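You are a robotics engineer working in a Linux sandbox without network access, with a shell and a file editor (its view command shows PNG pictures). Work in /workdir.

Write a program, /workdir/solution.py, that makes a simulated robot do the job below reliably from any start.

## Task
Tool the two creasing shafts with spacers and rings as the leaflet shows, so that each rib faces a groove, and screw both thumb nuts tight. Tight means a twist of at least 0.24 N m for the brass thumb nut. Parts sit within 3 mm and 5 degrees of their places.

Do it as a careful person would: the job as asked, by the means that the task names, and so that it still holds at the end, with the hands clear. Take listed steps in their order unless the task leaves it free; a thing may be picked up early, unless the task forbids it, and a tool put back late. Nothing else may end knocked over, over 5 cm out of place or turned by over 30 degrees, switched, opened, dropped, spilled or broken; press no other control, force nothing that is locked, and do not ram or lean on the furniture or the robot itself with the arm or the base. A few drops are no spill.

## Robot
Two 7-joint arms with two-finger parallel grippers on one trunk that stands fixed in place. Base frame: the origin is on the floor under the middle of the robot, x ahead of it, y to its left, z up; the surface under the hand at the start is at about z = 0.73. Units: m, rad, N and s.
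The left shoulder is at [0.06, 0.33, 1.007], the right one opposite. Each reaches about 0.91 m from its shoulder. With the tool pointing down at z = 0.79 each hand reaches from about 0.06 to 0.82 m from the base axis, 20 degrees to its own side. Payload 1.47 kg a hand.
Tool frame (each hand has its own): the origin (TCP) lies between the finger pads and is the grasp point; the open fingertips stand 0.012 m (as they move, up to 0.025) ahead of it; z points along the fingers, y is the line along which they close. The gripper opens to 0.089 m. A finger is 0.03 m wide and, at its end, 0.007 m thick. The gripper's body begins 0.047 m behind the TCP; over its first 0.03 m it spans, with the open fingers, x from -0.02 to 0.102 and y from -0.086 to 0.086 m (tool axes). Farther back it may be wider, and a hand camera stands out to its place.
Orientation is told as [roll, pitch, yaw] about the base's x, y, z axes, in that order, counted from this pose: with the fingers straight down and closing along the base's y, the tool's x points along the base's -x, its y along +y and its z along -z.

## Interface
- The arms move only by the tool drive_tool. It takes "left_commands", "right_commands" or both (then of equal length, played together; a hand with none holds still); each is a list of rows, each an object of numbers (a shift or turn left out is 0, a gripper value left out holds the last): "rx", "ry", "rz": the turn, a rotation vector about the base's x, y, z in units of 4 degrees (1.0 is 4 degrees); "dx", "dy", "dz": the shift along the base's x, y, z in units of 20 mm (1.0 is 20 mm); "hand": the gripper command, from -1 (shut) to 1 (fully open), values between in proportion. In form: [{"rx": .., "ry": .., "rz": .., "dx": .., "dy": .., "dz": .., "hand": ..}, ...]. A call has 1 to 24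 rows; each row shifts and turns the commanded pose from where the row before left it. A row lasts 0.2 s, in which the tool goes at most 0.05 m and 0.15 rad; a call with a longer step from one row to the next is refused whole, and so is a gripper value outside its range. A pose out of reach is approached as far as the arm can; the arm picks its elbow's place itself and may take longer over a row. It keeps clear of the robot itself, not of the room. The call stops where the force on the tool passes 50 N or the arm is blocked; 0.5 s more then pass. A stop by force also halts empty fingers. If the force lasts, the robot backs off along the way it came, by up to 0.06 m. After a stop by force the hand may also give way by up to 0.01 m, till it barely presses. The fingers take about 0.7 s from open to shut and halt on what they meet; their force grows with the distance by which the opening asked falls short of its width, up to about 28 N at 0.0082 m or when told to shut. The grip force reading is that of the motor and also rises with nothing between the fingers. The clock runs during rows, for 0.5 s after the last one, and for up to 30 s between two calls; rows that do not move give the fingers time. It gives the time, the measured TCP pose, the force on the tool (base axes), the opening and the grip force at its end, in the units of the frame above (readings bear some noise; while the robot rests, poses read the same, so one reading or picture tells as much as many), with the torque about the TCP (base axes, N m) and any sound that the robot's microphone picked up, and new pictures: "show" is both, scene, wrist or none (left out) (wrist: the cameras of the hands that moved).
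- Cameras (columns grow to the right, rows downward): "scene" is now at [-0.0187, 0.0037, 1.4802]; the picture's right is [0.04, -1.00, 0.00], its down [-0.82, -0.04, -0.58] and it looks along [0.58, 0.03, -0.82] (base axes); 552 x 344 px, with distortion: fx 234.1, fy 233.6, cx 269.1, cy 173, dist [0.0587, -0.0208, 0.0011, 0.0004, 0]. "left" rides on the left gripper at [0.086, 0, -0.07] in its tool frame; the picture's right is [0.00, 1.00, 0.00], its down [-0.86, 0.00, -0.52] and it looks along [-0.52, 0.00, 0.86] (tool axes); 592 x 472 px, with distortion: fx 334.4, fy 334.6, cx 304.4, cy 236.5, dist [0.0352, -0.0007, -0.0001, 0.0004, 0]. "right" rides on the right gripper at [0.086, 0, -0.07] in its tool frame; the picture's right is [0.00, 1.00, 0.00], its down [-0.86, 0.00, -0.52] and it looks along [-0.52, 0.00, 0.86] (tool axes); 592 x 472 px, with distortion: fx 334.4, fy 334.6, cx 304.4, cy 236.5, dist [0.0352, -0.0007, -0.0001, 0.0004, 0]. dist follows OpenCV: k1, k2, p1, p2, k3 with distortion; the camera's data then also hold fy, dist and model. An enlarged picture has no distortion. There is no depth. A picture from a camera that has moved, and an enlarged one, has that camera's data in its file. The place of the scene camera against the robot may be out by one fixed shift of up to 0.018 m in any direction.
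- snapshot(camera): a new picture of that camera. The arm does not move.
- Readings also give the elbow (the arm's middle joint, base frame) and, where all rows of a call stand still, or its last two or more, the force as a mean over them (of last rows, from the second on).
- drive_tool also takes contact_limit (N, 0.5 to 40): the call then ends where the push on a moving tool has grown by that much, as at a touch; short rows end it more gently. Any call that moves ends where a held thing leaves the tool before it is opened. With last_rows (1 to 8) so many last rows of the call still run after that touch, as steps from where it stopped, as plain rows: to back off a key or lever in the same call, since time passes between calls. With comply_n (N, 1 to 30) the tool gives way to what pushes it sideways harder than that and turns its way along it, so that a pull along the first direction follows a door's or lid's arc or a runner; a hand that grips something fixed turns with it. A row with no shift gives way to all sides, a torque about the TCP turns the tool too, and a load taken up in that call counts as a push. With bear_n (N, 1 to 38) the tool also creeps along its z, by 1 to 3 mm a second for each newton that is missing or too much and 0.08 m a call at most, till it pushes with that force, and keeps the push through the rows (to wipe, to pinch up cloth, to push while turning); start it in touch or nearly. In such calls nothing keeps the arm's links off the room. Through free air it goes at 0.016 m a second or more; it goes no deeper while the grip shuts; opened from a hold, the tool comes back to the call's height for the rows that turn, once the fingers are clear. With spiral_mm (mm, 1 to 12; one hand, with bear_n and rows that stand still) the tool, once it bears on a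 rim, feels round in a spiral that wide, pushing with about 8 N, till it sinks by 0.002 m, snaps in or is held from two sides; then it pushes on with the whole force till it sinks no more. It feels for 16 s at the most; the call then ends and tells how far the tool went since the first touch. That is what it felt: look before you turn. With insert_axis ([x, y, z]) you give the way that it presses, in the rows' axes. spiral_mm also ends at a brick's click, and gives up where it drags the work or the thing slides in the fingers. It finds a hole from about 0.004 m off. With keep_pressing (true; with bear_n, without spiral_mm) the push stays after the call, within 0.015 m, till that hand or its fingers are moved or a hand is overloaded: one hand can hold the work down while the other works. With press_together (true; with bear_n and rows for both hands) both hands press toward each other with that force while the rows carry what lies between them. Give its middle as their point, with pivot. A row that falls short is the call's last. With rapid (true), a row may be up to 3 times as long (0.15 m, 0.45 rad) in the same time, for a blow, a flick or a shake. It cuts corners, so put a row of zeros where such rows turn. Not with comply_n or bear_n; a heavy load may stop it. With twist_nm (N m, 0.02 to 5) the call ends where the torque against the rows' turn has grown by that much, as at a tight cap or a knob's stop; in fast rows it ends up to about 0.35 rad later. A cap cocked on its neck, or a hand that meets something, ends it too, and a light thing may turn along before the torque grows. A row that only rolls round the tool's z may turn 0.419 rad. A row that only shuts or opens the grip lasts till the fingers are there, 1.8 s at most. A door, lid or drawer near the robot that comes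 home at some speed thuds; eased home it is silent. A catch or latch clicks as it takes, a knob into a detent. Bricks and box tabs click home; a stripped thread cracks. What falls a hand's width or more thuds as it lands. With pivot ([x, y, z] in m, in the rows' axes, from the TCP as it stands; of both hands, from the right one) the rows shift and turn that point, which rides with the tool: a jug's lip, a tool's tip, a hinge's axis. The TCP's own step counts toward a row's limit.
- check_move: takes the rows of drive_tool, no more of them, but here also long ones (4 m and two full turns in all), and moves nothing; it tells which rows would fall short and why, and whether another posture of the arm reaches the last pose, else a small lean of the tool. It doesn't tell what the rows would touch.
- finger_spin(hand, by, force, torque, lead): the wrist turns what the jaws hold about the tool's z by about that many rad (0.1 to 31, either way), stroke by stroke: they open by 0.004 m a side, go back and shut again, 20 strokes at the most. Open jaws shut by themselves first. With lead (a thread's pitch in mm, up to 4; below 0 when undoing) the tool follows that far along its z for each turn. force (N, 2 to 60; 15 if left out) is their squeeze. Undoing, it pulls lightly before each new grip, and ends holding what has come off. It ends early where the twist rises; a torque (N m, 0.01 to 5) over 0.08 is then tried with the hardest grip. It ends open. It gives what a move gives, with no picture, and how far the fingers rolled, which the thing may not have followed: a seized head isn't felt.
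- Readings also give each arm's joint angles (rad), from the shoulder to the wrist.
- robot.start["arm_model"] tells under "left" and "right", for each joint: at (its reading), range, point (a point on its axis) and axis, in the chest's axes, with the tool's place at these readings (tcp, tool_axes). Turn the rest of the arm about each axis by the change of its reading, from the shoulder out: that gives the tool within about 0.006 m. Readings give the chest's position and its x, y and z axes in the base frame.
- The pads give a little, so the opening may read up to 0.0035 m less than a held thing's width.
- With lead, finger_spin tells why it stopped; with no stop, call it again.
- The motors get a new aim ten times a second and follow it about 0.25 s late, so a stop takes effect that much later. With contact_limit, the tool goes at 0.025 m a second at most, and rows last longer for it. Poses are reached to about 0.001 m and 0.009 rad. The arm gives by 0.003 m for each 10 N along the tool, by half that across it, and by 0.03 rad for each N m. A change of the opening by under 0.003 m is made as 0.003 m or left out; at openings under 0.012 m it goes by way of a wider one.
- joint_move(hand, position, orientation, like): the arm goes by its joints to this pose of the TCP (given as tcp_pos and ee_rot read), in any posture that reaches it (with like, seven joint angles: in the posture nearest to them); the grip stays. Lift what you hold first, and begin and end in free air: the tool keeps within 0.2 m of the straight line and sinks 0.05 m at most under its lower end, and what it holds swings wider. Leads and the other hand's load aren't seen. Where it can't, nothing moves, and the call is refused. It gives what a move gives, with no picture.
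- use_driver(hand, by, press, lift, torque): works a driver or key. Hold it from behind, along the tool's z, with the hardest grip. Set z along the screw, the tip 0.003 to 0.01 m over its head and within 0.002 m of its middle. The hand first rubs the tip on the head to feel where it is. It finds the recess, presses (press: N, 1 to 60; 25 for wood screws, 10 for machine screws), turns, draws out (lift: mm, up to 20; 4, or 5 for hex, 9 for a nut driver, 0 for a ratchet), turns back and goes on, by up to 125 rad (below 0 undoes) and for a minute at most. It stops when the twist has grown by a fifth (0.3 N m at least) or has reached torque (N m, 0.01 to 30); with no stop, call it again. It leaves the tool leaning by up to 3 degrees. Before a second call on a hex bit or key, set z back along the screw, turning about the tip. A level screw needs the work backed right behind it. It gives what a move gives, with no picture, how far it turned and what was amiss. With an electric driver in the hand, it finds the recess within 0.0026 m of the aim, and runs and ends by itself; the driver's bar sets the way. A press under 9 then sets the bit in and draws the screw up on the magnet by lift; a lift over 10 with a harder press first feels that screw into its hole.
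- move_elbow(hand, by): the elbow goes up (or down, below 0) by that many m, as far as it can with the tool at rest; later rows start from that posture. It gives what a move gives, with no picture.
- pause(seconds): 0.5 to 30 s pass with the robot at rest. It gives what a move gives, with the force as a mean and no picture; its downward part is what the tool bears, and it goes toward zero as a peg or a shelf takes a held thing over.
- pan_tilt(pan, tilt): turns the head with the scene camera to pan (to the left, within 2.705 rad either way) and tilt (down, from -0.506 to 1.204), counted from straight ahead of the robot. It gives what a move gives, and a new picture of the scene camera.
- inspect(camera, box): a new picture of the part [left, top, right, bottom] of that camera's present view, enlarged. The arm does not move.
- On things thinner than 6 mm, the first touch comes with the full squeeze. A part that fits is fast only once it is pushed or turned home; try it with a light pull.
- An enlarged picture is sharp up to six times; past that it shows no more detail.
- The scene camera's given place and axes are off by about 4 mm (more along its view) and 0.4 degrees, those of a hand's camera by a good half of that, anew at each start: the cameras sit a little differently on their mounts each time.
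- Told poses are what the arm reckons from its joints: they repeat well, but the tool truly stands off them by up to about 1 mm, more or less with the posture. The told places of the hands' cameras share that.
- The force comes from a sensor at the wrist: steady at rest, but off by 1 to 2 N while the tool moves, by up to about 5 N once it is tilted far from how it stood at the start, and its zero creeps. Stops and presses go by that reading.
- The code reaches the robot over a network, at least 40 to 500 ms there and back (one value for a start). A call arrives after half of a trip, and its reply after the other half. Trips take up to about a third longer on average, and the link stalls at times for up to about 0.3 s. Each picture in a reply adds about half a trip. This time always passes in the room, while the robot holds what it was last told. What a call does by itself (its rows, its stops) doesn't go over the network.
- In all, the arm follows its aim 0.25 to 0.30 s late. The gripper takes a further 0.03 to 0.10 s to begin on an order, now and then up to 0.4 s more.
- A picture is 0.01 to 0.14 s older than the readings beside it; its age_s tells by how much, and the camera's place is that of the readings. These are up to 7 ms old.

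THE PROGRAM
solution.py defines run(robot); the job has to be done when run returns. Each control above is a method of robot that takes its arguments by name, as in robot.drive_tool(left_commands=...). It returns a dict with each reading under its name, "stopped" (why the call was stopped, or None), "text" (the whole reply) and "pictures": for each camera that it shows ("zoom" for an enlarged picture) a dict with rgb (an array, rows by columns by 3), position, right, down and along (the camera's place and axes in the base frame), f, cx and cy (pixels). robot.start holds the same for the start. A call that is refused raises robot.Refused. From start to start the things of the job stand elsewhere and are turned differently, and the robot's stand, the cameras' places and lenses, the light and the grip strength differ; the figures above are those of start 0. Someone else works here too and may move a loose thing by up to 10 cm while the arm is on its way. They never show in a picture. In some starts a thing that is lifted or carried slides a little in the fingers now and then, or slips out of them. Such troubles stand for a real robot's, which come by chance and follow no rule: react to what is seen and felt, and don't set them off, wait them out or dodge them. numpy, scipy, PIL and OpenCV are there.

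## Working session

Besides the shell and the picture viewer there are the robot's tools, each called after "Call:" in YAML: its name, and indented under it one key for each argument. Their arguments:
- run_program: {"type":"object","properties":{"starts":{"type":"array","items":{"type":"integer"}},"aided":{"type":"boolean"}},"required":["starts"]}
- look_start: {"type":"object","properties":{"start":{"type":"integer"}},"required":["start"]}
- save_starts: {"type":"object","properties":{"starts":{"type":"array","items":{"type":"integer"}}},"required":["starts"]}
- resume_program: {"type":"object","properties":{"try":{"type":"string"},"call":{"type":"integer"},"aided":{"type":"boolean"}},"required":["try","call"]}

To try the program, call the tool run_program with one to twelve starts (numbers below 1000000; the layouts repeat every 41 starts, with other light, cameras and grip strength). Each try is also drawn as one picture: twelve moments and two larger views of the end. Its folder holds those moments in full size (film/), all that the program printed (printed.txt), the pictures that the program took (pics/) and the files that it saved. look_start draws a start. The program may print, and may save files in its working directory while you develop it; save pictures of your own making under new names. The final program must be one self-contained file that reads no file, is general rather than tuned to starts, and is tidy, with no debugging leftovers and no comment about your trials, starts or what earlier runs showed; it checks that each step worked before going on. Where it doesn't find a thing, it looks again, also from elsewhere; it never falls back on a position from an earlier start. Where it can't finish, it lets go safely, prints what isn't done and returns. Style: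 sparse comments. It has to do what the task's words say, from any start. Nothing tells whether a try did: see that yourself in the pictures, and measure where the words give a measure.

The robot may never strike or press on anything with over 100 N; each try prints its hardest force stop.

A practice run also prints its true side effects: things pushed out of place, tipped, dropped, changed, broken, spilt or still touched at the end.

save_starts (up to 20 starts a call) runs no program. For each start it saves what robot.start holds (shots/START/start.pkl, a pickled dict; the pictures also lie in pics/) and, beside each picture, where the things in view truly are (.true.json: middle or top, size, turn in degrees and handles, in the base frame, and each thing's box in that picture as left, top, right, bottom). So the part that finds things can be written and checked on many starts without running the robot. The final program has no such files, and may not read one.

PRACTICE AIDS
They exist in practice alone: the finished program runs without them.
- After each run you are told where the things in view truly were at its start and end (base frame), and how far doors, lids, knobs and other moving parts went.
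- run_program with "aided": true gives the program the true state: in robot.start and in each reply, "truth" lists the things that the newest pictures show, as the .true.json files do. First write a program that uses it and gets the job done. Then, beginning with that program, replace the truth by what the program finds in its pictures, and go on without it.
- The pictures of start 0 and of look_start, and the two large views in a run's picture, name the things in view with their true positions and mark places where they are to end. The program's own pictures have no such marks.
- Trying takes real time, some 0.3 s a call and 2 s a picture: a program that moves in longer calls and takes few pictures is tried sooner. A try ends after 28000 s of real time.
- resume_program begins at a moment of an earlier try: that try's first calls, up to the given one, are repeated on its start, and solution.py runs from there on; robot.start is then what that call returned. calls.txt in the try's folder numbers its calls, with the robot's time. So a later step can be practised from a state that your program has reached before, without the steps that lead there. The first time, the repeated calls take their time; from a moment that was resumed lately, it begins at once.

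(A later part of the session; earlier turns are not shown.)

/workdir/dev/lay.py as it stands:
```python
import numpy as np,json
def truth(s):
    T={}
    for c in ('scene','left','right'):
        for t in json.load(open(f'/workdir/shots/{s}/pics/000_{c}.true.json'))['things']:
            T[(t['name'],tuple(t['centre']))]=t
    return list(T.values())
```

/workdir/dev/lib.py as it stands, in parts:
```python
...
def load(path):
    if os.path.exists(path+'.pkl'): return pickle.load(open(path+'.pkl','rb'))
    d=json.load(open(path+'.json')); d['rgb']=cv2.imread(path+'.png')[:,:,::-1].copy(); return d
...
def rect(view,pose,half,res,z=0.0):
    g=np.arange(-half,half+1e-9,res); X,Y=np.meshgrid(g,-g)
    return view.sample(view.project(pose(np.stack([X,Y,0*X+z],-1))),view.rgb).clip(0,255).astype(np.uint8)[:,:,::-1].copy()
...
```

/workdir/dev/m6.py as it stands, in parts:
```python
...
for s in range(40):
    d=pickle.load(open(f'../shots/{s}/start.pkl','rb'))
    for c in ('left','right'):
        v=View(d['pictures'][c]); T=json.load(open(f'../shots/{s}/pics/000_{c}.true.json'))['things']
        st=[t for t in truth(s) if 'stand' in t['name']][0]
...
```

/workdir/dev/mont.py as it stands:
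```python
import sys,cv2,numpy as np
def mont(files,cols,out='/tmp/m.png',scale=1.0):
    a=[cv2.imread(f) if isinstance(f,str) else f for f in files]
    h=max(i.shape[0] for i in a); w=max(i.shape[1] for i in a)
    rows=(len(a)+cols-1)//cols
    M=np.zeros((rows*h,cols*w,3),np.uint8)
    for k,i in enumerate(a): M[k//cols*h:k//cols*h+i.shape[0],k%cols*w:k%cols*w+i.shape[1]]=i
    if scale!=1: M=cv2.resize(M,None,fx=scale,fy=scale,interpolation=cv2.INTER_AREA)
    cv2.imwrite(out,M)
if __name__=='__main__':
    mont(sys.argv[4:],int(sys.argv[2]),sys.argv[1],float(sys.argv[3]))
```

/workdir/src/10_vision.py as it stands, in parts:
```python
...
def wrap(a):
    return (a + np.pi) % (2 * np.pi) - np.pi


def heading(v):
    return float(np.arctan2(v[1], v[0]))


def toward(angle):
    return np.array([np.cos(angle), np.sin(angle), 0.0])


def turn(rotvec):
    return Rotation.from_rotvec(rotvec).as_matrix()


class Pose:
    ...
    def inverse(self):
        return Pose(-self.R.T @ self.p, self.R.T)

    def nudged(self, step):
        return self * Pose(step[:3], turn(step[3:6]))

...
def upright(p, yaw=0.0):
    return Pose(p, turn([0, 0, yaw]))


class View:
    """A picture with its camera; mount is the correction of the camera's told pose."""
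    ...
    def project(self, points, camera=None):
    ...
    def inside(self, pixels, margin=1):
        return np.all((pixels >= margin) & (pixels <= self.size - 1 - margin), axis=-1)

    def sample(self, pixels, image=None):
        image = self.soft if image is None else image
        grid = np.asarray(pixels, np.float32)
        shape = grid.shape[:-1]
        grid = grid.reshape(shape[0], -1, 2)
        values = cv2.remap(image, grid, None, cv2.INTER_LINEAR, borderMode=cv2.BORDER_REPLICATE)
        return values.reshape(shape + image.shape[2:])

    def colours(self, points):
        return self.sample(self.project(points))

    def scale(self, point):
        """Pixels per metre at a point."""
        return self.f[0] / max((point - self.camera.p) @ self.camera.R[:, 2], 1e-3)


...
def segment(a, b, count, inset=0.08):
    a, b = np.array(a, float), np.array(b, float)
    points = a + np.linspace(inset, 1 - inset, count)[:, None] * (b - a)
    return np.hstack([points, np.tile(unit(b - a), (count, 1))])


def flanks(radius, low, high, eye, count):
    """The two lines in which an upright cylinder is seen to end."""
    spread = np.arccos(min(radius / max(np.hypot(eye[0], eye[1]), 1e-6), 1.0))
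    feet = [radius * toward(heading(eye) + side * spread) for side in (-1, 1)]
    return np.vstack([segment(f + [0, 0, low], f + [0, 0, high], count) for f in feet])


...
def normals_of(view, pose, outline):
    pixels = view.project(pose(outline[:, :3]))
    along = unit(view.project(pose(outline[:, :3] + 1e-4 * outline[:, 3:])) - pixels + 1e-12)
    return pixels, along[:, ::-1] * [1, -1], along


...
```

View /tmp/m.png

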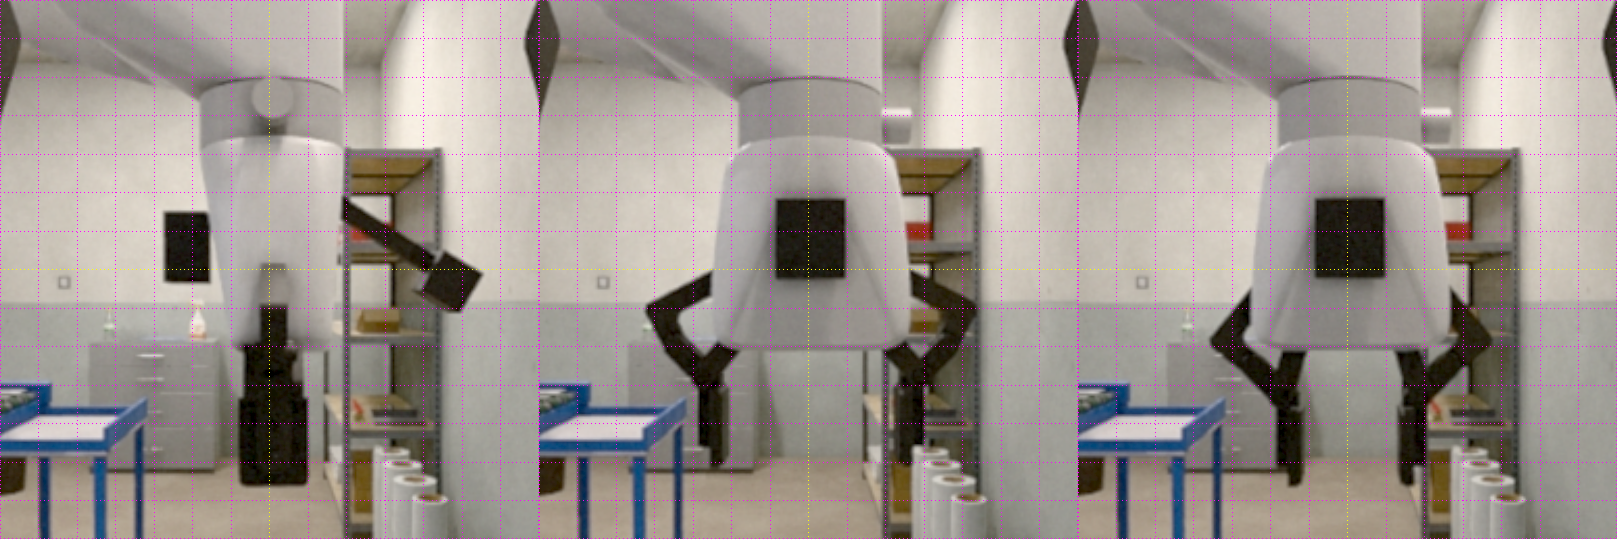

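```bash
cd /workdir
cat > src/30_parts.py <<'E'
class Kind:
    def __init__(self, name, radius, bore, height, width, hue=None, faint=0.3):
        self.name, self.radius, self.bore, self.height, self.width = name, radius, bore, height, width
        self.hue, self.faint = hue, faint
        self.keyed = hue is None


# A part's frame lies in the middle of its top face; a ring's mark and flat face its -y.
RED = Kind("red spacer", 0.01685, 0.01045, 0.012, 0.035, np.radians(-13), 0.45)
GREEN = Kind("green spacer", 0.01685, 0.01045, 0.030, 0.035, np.radians(-147))
BLUE = Kind("blue spacer", 0.01685, 0.01045, 0.020, 0.035, np.radians(147))
NUT = Kind("thumb nut", 0.0173, 0.0053, 0.016, 0.036, np.radians(-70))
RIB = Kind("rib ring", 0.0226, 0.01035, 0.014, 0.048)
GROOVE = Kind("groove ring", 0.0226, 0.01035, 0.014, 0.048)
KINDS = (RED, GREEN, BLUE, NUT, RIB, GROOVE)


class Part:
    def __init__(self, kind, pose, merit=1.0, marked=False):
        self.kind, self.pose, self.merit, self.marked = kind, pose, merit, marked

    def distance(self, point):
        return float(np.linalg.norm(self.pose.p[:2] - point[:2]))


def chroma(rgb):
    logs = np.log(rgb + 4.0)
    return np.stack([logs[..., 0] - logs[..., 1], logs[..., 2] - logs[..., 1]], -1)


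def ramp(value, low, high):
    return np.clip((value - low) / (high - low), 0, 1)


def likeness(kind, rgb, cast):
    """How well colours suit a kind's top face; cast is the chroma of the mat in that camera."""
    c = chroma(rgb) - cast
    if kind.keyed:
        return ramp(np.linalg.norm(c - [0.09, 0.085], axis=-1), 0.13, 0.07)
    off = np.abs(wrap(np.arctan2(c[..., 1], c[..., 0]) - kind.hue))
    return ramp(np.linalg.norm(c, axis=-1), kind.faint - 0.05, kind.faint + 0.15) * ramp(off, 0.62, 0.4)


def mat_likeness(rgb, cast):
    return ramp(np.linalg.norm(chroma(rgb) - cast, axis=-1), 0.13, 0.07)


def part_shape(kind, marked=False, on_shaft=False):
    def shape(eye):
        near, r, low = heading(eye), kind.radius, -kind.height
        pieces = [arc(r, 0, near + np.pi, 1.15, 22)]
        if kind.keyed:
            pieces.append(arc(0.023, -0.0006, near, np.pi - 1.2, 34))
            pieces.append(arc(0.0253, -0.007, near, 1.5, 26) if kind is RIB else arc(0.023, low + 0.0006, near, 1.3, 22))
            pieces.append(arc(kind.bore, 0, np.pi / 2, 2.3, 26) if marked else arc(kind.bore, 0, count=30))
            if marked:
                pieces.append(segment((-0.005, -0.008, 0), (0.005, -0.008, 0), 8))
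                pieces += [segment((x, -0.0097, 0), (x, -0.0212, 0), 14) for x in (-0.0016, 0.0016)]
                pieces += [segment((-0.0016, y, 0), (0.0016, y, 0), 2, 0.3) for y in (-0.0097, -0.0212)]
        elif kind is NUT:
            pieces += [arc(0.0178, -0.0008, near, np.pi - 1.2, 30), arc(0.0178, -0.0108, near, 1.3, 20),
                       arc(kind.bore, 0, count=24)]
        else:
            pieces += [arc(r, 0, near, np.pi - 1.2, 34), arc(r, low + 0.0004, near, 1.35, 24),
                       arc(kind.bore, 0, count=30), flanks(r, low, 0, eye, int(kind.height / 0.003))]
        outline = np.vstack(pieces)
        if on_shaft:
            behind = outline[:, :2] @ toward(near)[:2] < 0
            outline = outline[~(behind & (np.abs(outline[:, :2] @ toward(near + np.pi / 2)[:2]) < 0.0115))]
        return outline
    return shape


def face_points(kind, middle=0.0, half=np.pi):
    inner, outer = kind.bore + 0.002, kind.radius - 0.0022
    return np.vstack([arc(r, 0, middle, half, 24)[:, :3] for r in np.linspace(inner, outer, 3)])


def colour_merit(view, cast, kind, pose, half=np.pi):
    near = heading(pose.inverse()(view.camera.p))
    face = view.colours(pose(face_points(kind, near, half)))
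    merit = float(likeness(kind, face, cast).mean())
    if kind.keyed:
        rib = view.colours(pose(arc(0.0243, -0.0052, near, 1.1, 20)[:, :3]))
        yellow = float(likeness(NUT, rib, cast).mean())
        if kind is RIB:
            return min(0.3 + merit, 1.0, 1.4 * yellow)
        around = view.colours(pose(arc(0.031, -0.002, near + np.pi, 2.0, 24)[:, :3]))
        dark = max(ramp(np.median(face) / (np.percentile(around, 70) + 1), 1.05, 0.8), ramp(np.median(face), 70, 45))
        merit = min(0.3 + merit, 1.0) * (1 - yellow) * float(dark)
    return merit


def edge_field(image, blur):
    """Edge direction as a double angle, near unit length at clear edges."""
    smooth = cv2.GaussianBlur(np.sqrt(image + 12), (0, 0), blur)
    gx, gy = (cv2.Sobel(smooth, cv2.CV_32F, *order) * blur / 8 for order in ((1, 0), (0, 1)))
    xx, yy, xy = (gx * gx).sum(2), (gy * gy).sum(2), (gx * gy).sum(2)
    return np.dstack([xx - yy, 2 * xy]) / (xx + yy + 0.25 ** 2)[..., None]


def best_pose(view, shape, pose, steps, grain):
    """Of the given small changes of a pose, the one whose outline lies best on edges."""
    steps = np.asarray(steps, float)
    field = edge_field(view.rgb, max(0.8, grain * view.scale(pose.p)))
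    outline = shape(pose.inverse()(view.camera.p))
    across = normals_of(view, pose, outline)[1]
    double = np.column_stack([across[:, 0] ** 2 - across[:, 1] ** 2, 2 * across[:, 0] * across[:, 1]])
    points = np.einsum("kij,nj->kni", turn(steps[:, 3:]), outline[:, :3]) + steps[:, None, :3]
    score = np.maximum((view.sample(view.project(pose(points)), field) * double).sum(2), 0).mean(1)
    return pose.nudged(steps[np.argmax(score - 0.08 * np.linalg.norm(steps[:, 3:5], axis=1))])


def lattice(*axes):
    return np.stack(np.meshgrid(*axes, indexing="ij"), -1).reshape(-1, len(axes))


def span(half, step):
    return np.arange(-round(half / step), round(half / step) + 1) * step


def find_mark(view, kind, pose):
    """The pose turned so that the ring's mark faces -y, or None."""
    angles = np.radians(np.arange(0, 360, 2.0))
    spokes = np.array([toward(a) for a in angles])[:, None] * np.linspace(0.012, 0.0195, 6)[:, None]
    rgb = view.colours(pose(spokes))
    signal = np.median(chroma(rgb)[..., 0] if kind is RIB else np.log(rgb.mean(2) + 20), axis=1)
    bump = np.minimum(signal - np.roll(signal, 9), signal - np.roll(signal, -9))
    bump = (np.roll(bump, 1) + bump + np.roll(bump, -1)) / 3
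    if bump.max() < 0.12:
        return None
    near = np.maximum(bump - 0.5 * bump.max(), 0) * (np.cos(angles - angles[bump.argmax()]) > 0.95)
    return pose.nudged([0, 0, 0, 0, 0, np.angle(np.sum(near * np.exp(1j * angles))) + np.pi / 2])


def refine(view, cast, kind, pose, spread, on_shaft=False):
    pose, support = fit([view], part_shape(kind, False, on_shaft), pose, spread, (0.0016, 0.001, 0.0006))
    marked = find_mark(view, kind, pose) if kind.keyed else None
    if marked:
        pose, support = fit([view], part_shape(kind, True, on_shaft), marked, np.r_[spread[:5], 0.05], (0.0008, 0.0005))
    colour = colour_merit(view, cast, kind, pose, 1.4 if on_shaft else np.pi)
    return Part(kind, pose, support * colour, marked is not None)


def measure_lying(view, cast, kind, point):
    """A part near a point of the table, lying flat or propped on the mat's edge."""
    pose, shape = upright(point), part_shape(kind)
    shifts = span(0.005, 0.001)
    flat = best_pose(view, shape, pose, lattice(shifts, shifts, [0], [0], [0], [0]), 0.0006)
    part = refine(view, cast, kind, flat, [0.002, 0.002, 0.001, 0.01, 0.01, 0])
    if part.merit < 0.8:
        leans = span(0.27, 0.09)
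        propped = best_pose(view, shape, pose, lattice(shifts, shifts, [-0.001], leans, leans, [0]), 0.0006)
        other = refine(view, cast, kind, propped, [0.002, 0.002, 0.001, 0.08, 0.08, 0])
        if other.merit > part.merit + 0.08:
            return other
    return part


class Plan:
    """A picture laid onto a level plane."""

    def __init__(self, view, middle, half, z, step):
        self.x, self.y = (middle[i] + span(half[i], step) for i in (0, 1))
        self.z, self.step = z, step
        pixels = view.project(lattice(self.x, self.y, [z]).reshape(len(self.x), len(self.y), 3))
        blur = 0.4 * step * view.scale(np.r_[middle[:2], z])
        self.rgb = view.sample(pixels, cv2.GaussianBlur(view.rgb, (0, 0), max(blur, 0.4)))
        self.seen = view.inside(pixels)

    def offsets(self, half):
        return np.meshgrid(span(half, self.step), span(half, self.step), indexing="ij")

    def mean_over(self, image, kernel):
        kernel = kernel.astype(np.float32)
        return cv2.filter2D(image.astype(np.float32), -1, kernel / np.abs(kernel).sum(), borderType=cv2.BORDER_CONSTANT)

    def peaks(self, score, least, apart):
        size = 2 * int(apart / self.step) + 1
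        score = score.astype(np.float32)
        found = np.argwhere((score >= cv2.dilate(score, np.ones((size, size)))) & (score > least) & self.seen)
        found = sorted(found, key=lambda ij: -score[tuple(ij)])
        return [(float(score[i, j]), np.array([self.x[i], self.y[j], self.z])) for i, j in found]


def find_parts(view, cast, middle, half, level, kinds=KINDS, least=0.4):
    """Parts that lie on a level surface within half of the middle."""
    parts = []
    for kind in kinds:
        plan = Plan(view, middle, np.add(half, 0.04), level + kind.height, 0.0015)
        dx, dy = plan.offsets(0.036)
        r = np.hypot(dx, dy)
        like = likeness(kind, plan.rgb, cast) * plan.seen
        score = plan.mean_over(like, (r > kind.bore + 0.001) & (r < kind.radius - 0.001))
        score -= (0.3 if kind.keyed else 0.7) * plan.mean_over(like, np.abs(r - kind.radius - 0.008) < 0.003)
        field = edge_field(plan.rgb, 0.8)
        rims = (np.abs(r - kind.radius) < 0.001) | (np.abs(r - kind.bore) < 0.001)
        double = 2 * np.arctan2(dx, dy)
        edges = plan.mean_over(field[..., 0], rims * np.cos(double)) + plan.mean_over(field[..., 1], rims * np.sin(double))
        for _, point in plan.peaks(score + 0.6 * edges, 0.75 if kind.keyed else 0.55, 0.02)[:10]:
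            if np.all(np.abs(point[:2] - middle[:2]) <= half) and colour_merit(view, cast, kind, upright(point)) > 0.25:
                parts.append(measure_lying(view, cast, kind, point))
    return distinct([part for part in parts if part.merit > least])


def distinct(parts):
    kept = []
    for part in sorted(parts, key=lambda p: -p.merit):
        if all(other.distance(part.pose.p) > 0.027 for other in kept):
            kept.append(part)
    return kept


def mat_cast(view, middle, half):
    plan = Plan(view, middle, half, middle[2], 0.006)
    values = chroma(plan.rgb[plan.seen])
    cast = np.median(values, axis=0)
    for radius in (0.15, 0.08, 0.05):
        close = np.linalg.norm(values - cast, axis=1) < radius
        cast = np.median(values[close], axis=0) if close.any() else cast
    return cast
E
cd dev; cat > t1.py <<'E'
from lib import *
import time,sys
N={'brass thumb nut':'thumb nut'}
res=[];ims=[]
t0=time.time()
for s in range(int(sys.argv[1]),int(sys.argv[2])):
    d=pickle.load(open(f'../shots/{s}/start.pkl','rb')); T=truth(s)
    st=[t for t in T if 'stand' in t['name']][0]
    for c in ('left','right'):
        v=View(d['pictures'][c]); mid=np.r_[v.camera.p[0]+0.2,v.camera.p[1],0.736]
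        cast=mat_cast(v,np.r_[st['centre'][0]-0.05,st['centre'][1]+(0.12 if c=='left' else -0.12),0.736],(0.12,0.2))
        P=find_parts(v,cast,mid,(0.25,0.35),0.736,least=0.2)
        used=set()
        for t in T:
            if 'stand' in t['name'] or 'leaf' in t['name']: continue
            uv=v.project(arc(0.027,0.745)[:,:3]+[*t['centre'][:2],0])
            m=[p for p in P if p.distance(np.array(t['centre']))<0.012 and p.kind.name==N.get(t['name'],t['name'])]
            used|=set(map(id,m))
            if not v.inside(uv).all() or uv[:,1].max()>295: continue
            dy=np.degrees(wrap(m[0].pose.yaw-np.radians(t['yaw']))) if m and m[0].marked else np.nan
            res.append((t['name'],m[0].merit if m else 0,dy,m[0].pose.lean if m else 0))
            if not m or m[0].merit<0.5 or ('ring' in t['name'] and not abs(dy)<4):
                im=rect(v,upright([*t['centre'][:2],0.745]),0.05,0.0007); cv2.putText(im,f'{s}{c[0]} M{m[0].merit if m else 0:.2f} {dy:.0f}',(2,12),0,0.4,(0,255,255)); ims.append(im)
        for p in P:
            if id(p) not in used and not (p.kind is NUT and p.merit>0.6) and p.merit>0.3:
                im=rect(v,upright(p.pose.p),0.05,0.0007); cv2.putText(im,f'{s}{c[0]} F {p.kind.name[:4]} {p.merit:.2f}',(2,12),0,0.4,(0,0,255)); ims.append(im)
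print('time',time.time()-t0)
for n in sorted(set(r[0] for r in res)):
    a=np.array([r[1:] for r in res if r[0]==n]); print(n,len(a),'merit',np.percentile(a[:,0],[0,5,25,50,90]).round(2),'yaw',np.nanpercentile(np.abs(a[:,1]),[50,95]).round(1) if 'ring' in n else '','lean',np.percentile(a[:,2],[50,95,100]).round(2))
print(len(ims)); mont(ims[:77],11)
E
python3 t1.py 0 40
```

```text
time 212.989652633667
blue spacer 58 merit [0.61 0.69 0.85 0.95 0.99] yaw  lean [0.   0.23 0.36]
brass thumb nut 30 merit [0.   0.58 0.75 0.81 0.9 ] yaw  lean [0.01 0.26 0.42]
green spacer 67 merit [0.   0.71 0.91 0.95 0.98] yaw  lean [0.01 0.03 0.26]
groove ring 90 merit [0.   0.   0.77 0.86 0.94] yaw [0.6 4.5] lean [0.01 0.02 0.03]
red spacer 146 merit [0.   0.66 0.84 0.96 0.99] yaw  lean [0.01 0.03 0.27]
rib ring 96 merit [0.   0.56 0.81 0.89 0.95] yaw [0.6 2.7] lean [0.02 0.04 0.23]
245
```

View /tmp/m.png

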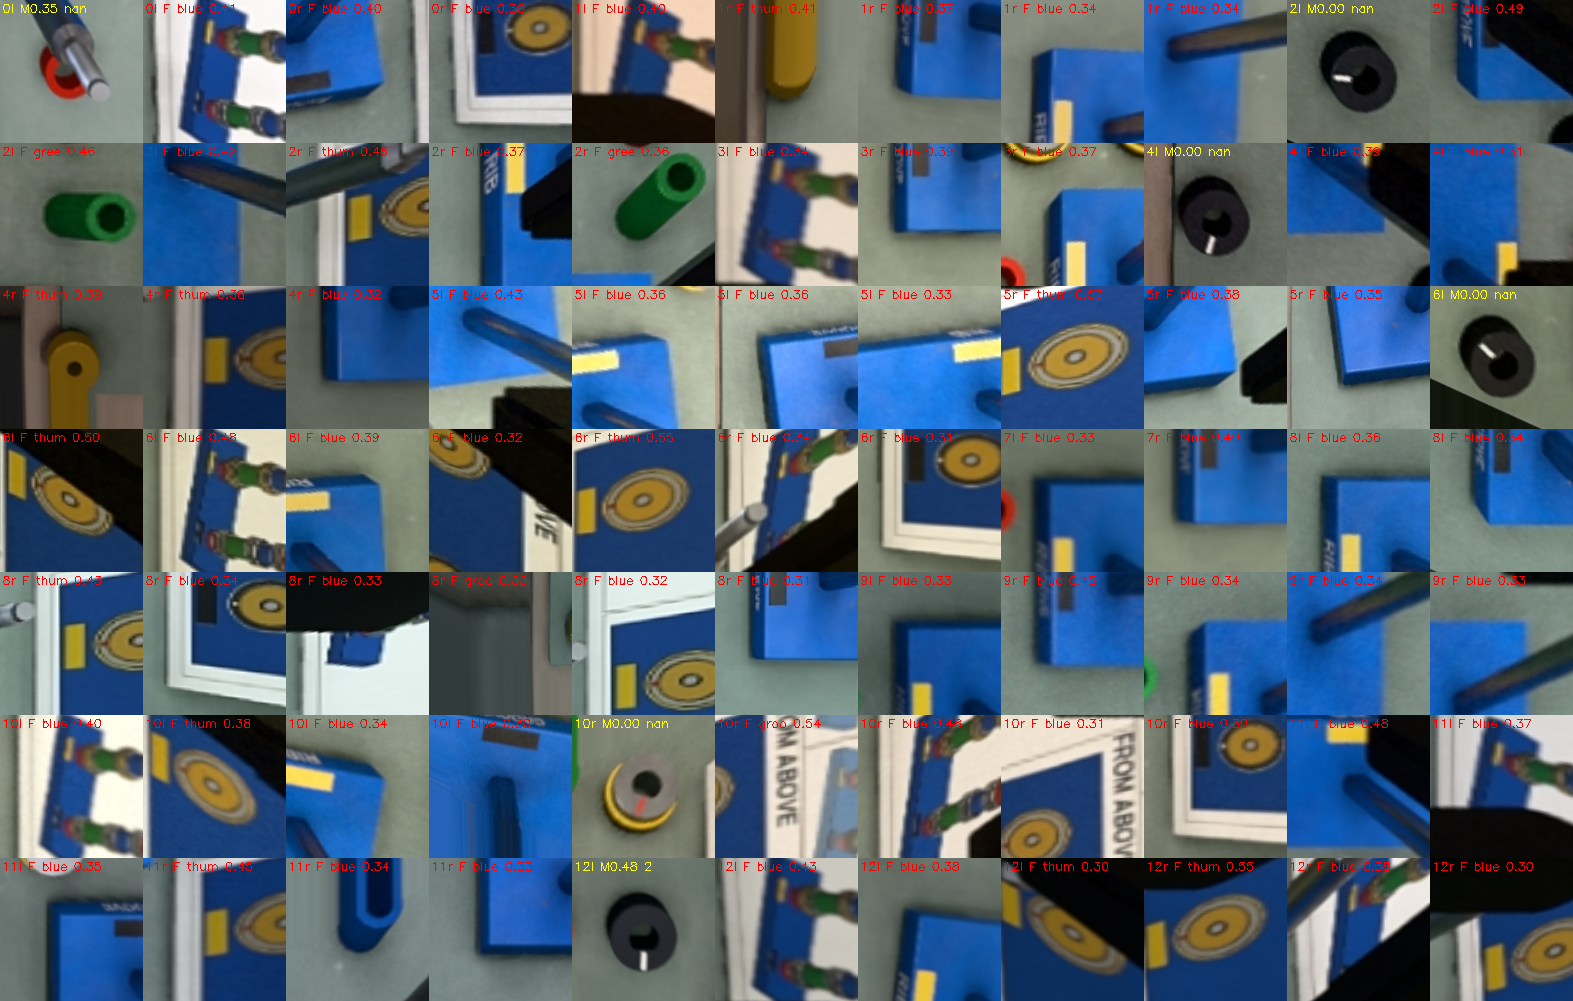

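```bash
cd /workdir; ls -la . src dev runs
```

```text
.:
total 40
drwxr-xr-x  8 agent agent 4096 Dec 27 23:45 .
drwxr-xr-x 22 root  root  4096 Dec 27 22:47 ..
drwxr-xr-x  2 agent agent 4096 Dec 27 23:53 dev
drwxr-xr-x  2 agent agent 4096 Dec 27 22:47 pics
drwxr-xr-x 12 agent agent 4096 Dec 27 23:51 runs
drwxr-xr-x 42 agent agent 4096 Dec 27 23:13 shots
-rw-r--r--  1 agent agent 3828 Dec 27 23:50 solution.py
drwxr-xr-x  2 agent agent 4096 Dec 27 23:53 src
drwxr-xr-x  3 agent agent 4096 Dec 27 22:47 start0

dev:
total 56
drwxr-xr-x 2 agent agent 4096 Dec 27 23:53 .
drwxr-xr-x 8 agent agent 4096 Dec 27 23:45 ..
-rw-r--r-- 1 agent agent 2813 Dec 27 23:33 base.py
-rw-r--r-- 1 agent agent  252 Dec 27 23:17 lay.py
-rw-r--r-- 1 agent agent 1241 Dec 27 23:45 lib.py
-rw-r--r-- 1 agent agent  221 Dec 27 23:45 m1.py
-rw-r--r-- 1 agent agent 3039 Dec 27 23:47 m2.py
-rw-r--r-- 1 agent agent 1146 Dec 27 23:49 m3.py
-rw-r--r-- 1 agent agent 1749 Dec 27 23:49 m4.py
-rw-r--r-- 1 agent agent  946 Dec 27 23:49 m5.py
-rw-r--r-- 1 agent agent 1760 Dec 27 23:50 m6.py
-rw-r--r-- 1 agent agent  340 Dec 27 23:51 m7.py
-rw-r--r-- 1 agent agent  576 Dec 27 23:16 mont.py
-rw-r--r-- 1 agent agent 2032 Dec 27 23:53 t1.py

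runs:
total 48
drwxr-xr-x 12 agent agent 4096 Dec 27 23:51 .
drwxr-xr-x  8 agent agent 4096 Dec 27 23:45 ..
drwxr-xr-x  3 agent agent 4096 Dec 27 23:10 002_start1
drwxr-xr-x  4 agent agent 4096 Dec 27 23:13 004_start0
drwxr-xr-x  4 agent agent 4096 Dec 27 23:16 005_start0
drwxr-xr-x  4 agent agent 4096 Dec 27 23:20 006_start0
drwxr-xr-x  4 agent agent 4096 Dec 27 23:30 007_start0
drwxr-xr-x  4 agent agent 4096 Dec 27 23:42 008_start0
drwxr-xr-x  4 agent agent 4096 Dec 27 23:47 009_start10
drwxr-xr-x  4 agent agent 4096 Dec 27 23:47 009_start14
drwxr-xr-x  4 agent agent 4096 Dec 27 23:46 009_start35
drwxr-xr-x  4 agent agent 4096 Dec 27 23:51 010_start16

src:
total 40
drwxr-xr-x 2 agent agent  4096 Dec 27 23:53 .
drwxr-xr-x 8 agent agent  4096 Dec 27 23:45 ..
-rw-r--r-- 1 agent agent    75 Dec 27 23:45 00_head.py
-rw-r--r-- 1 agent agent  8620 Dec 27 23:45 10_vision.py
-rw-r--r-- 1 agent agent  3224 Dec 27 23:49 20_stand.py
-rw-r--r-- 1 agent agent 10662 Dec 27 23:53 30_parts.py
```

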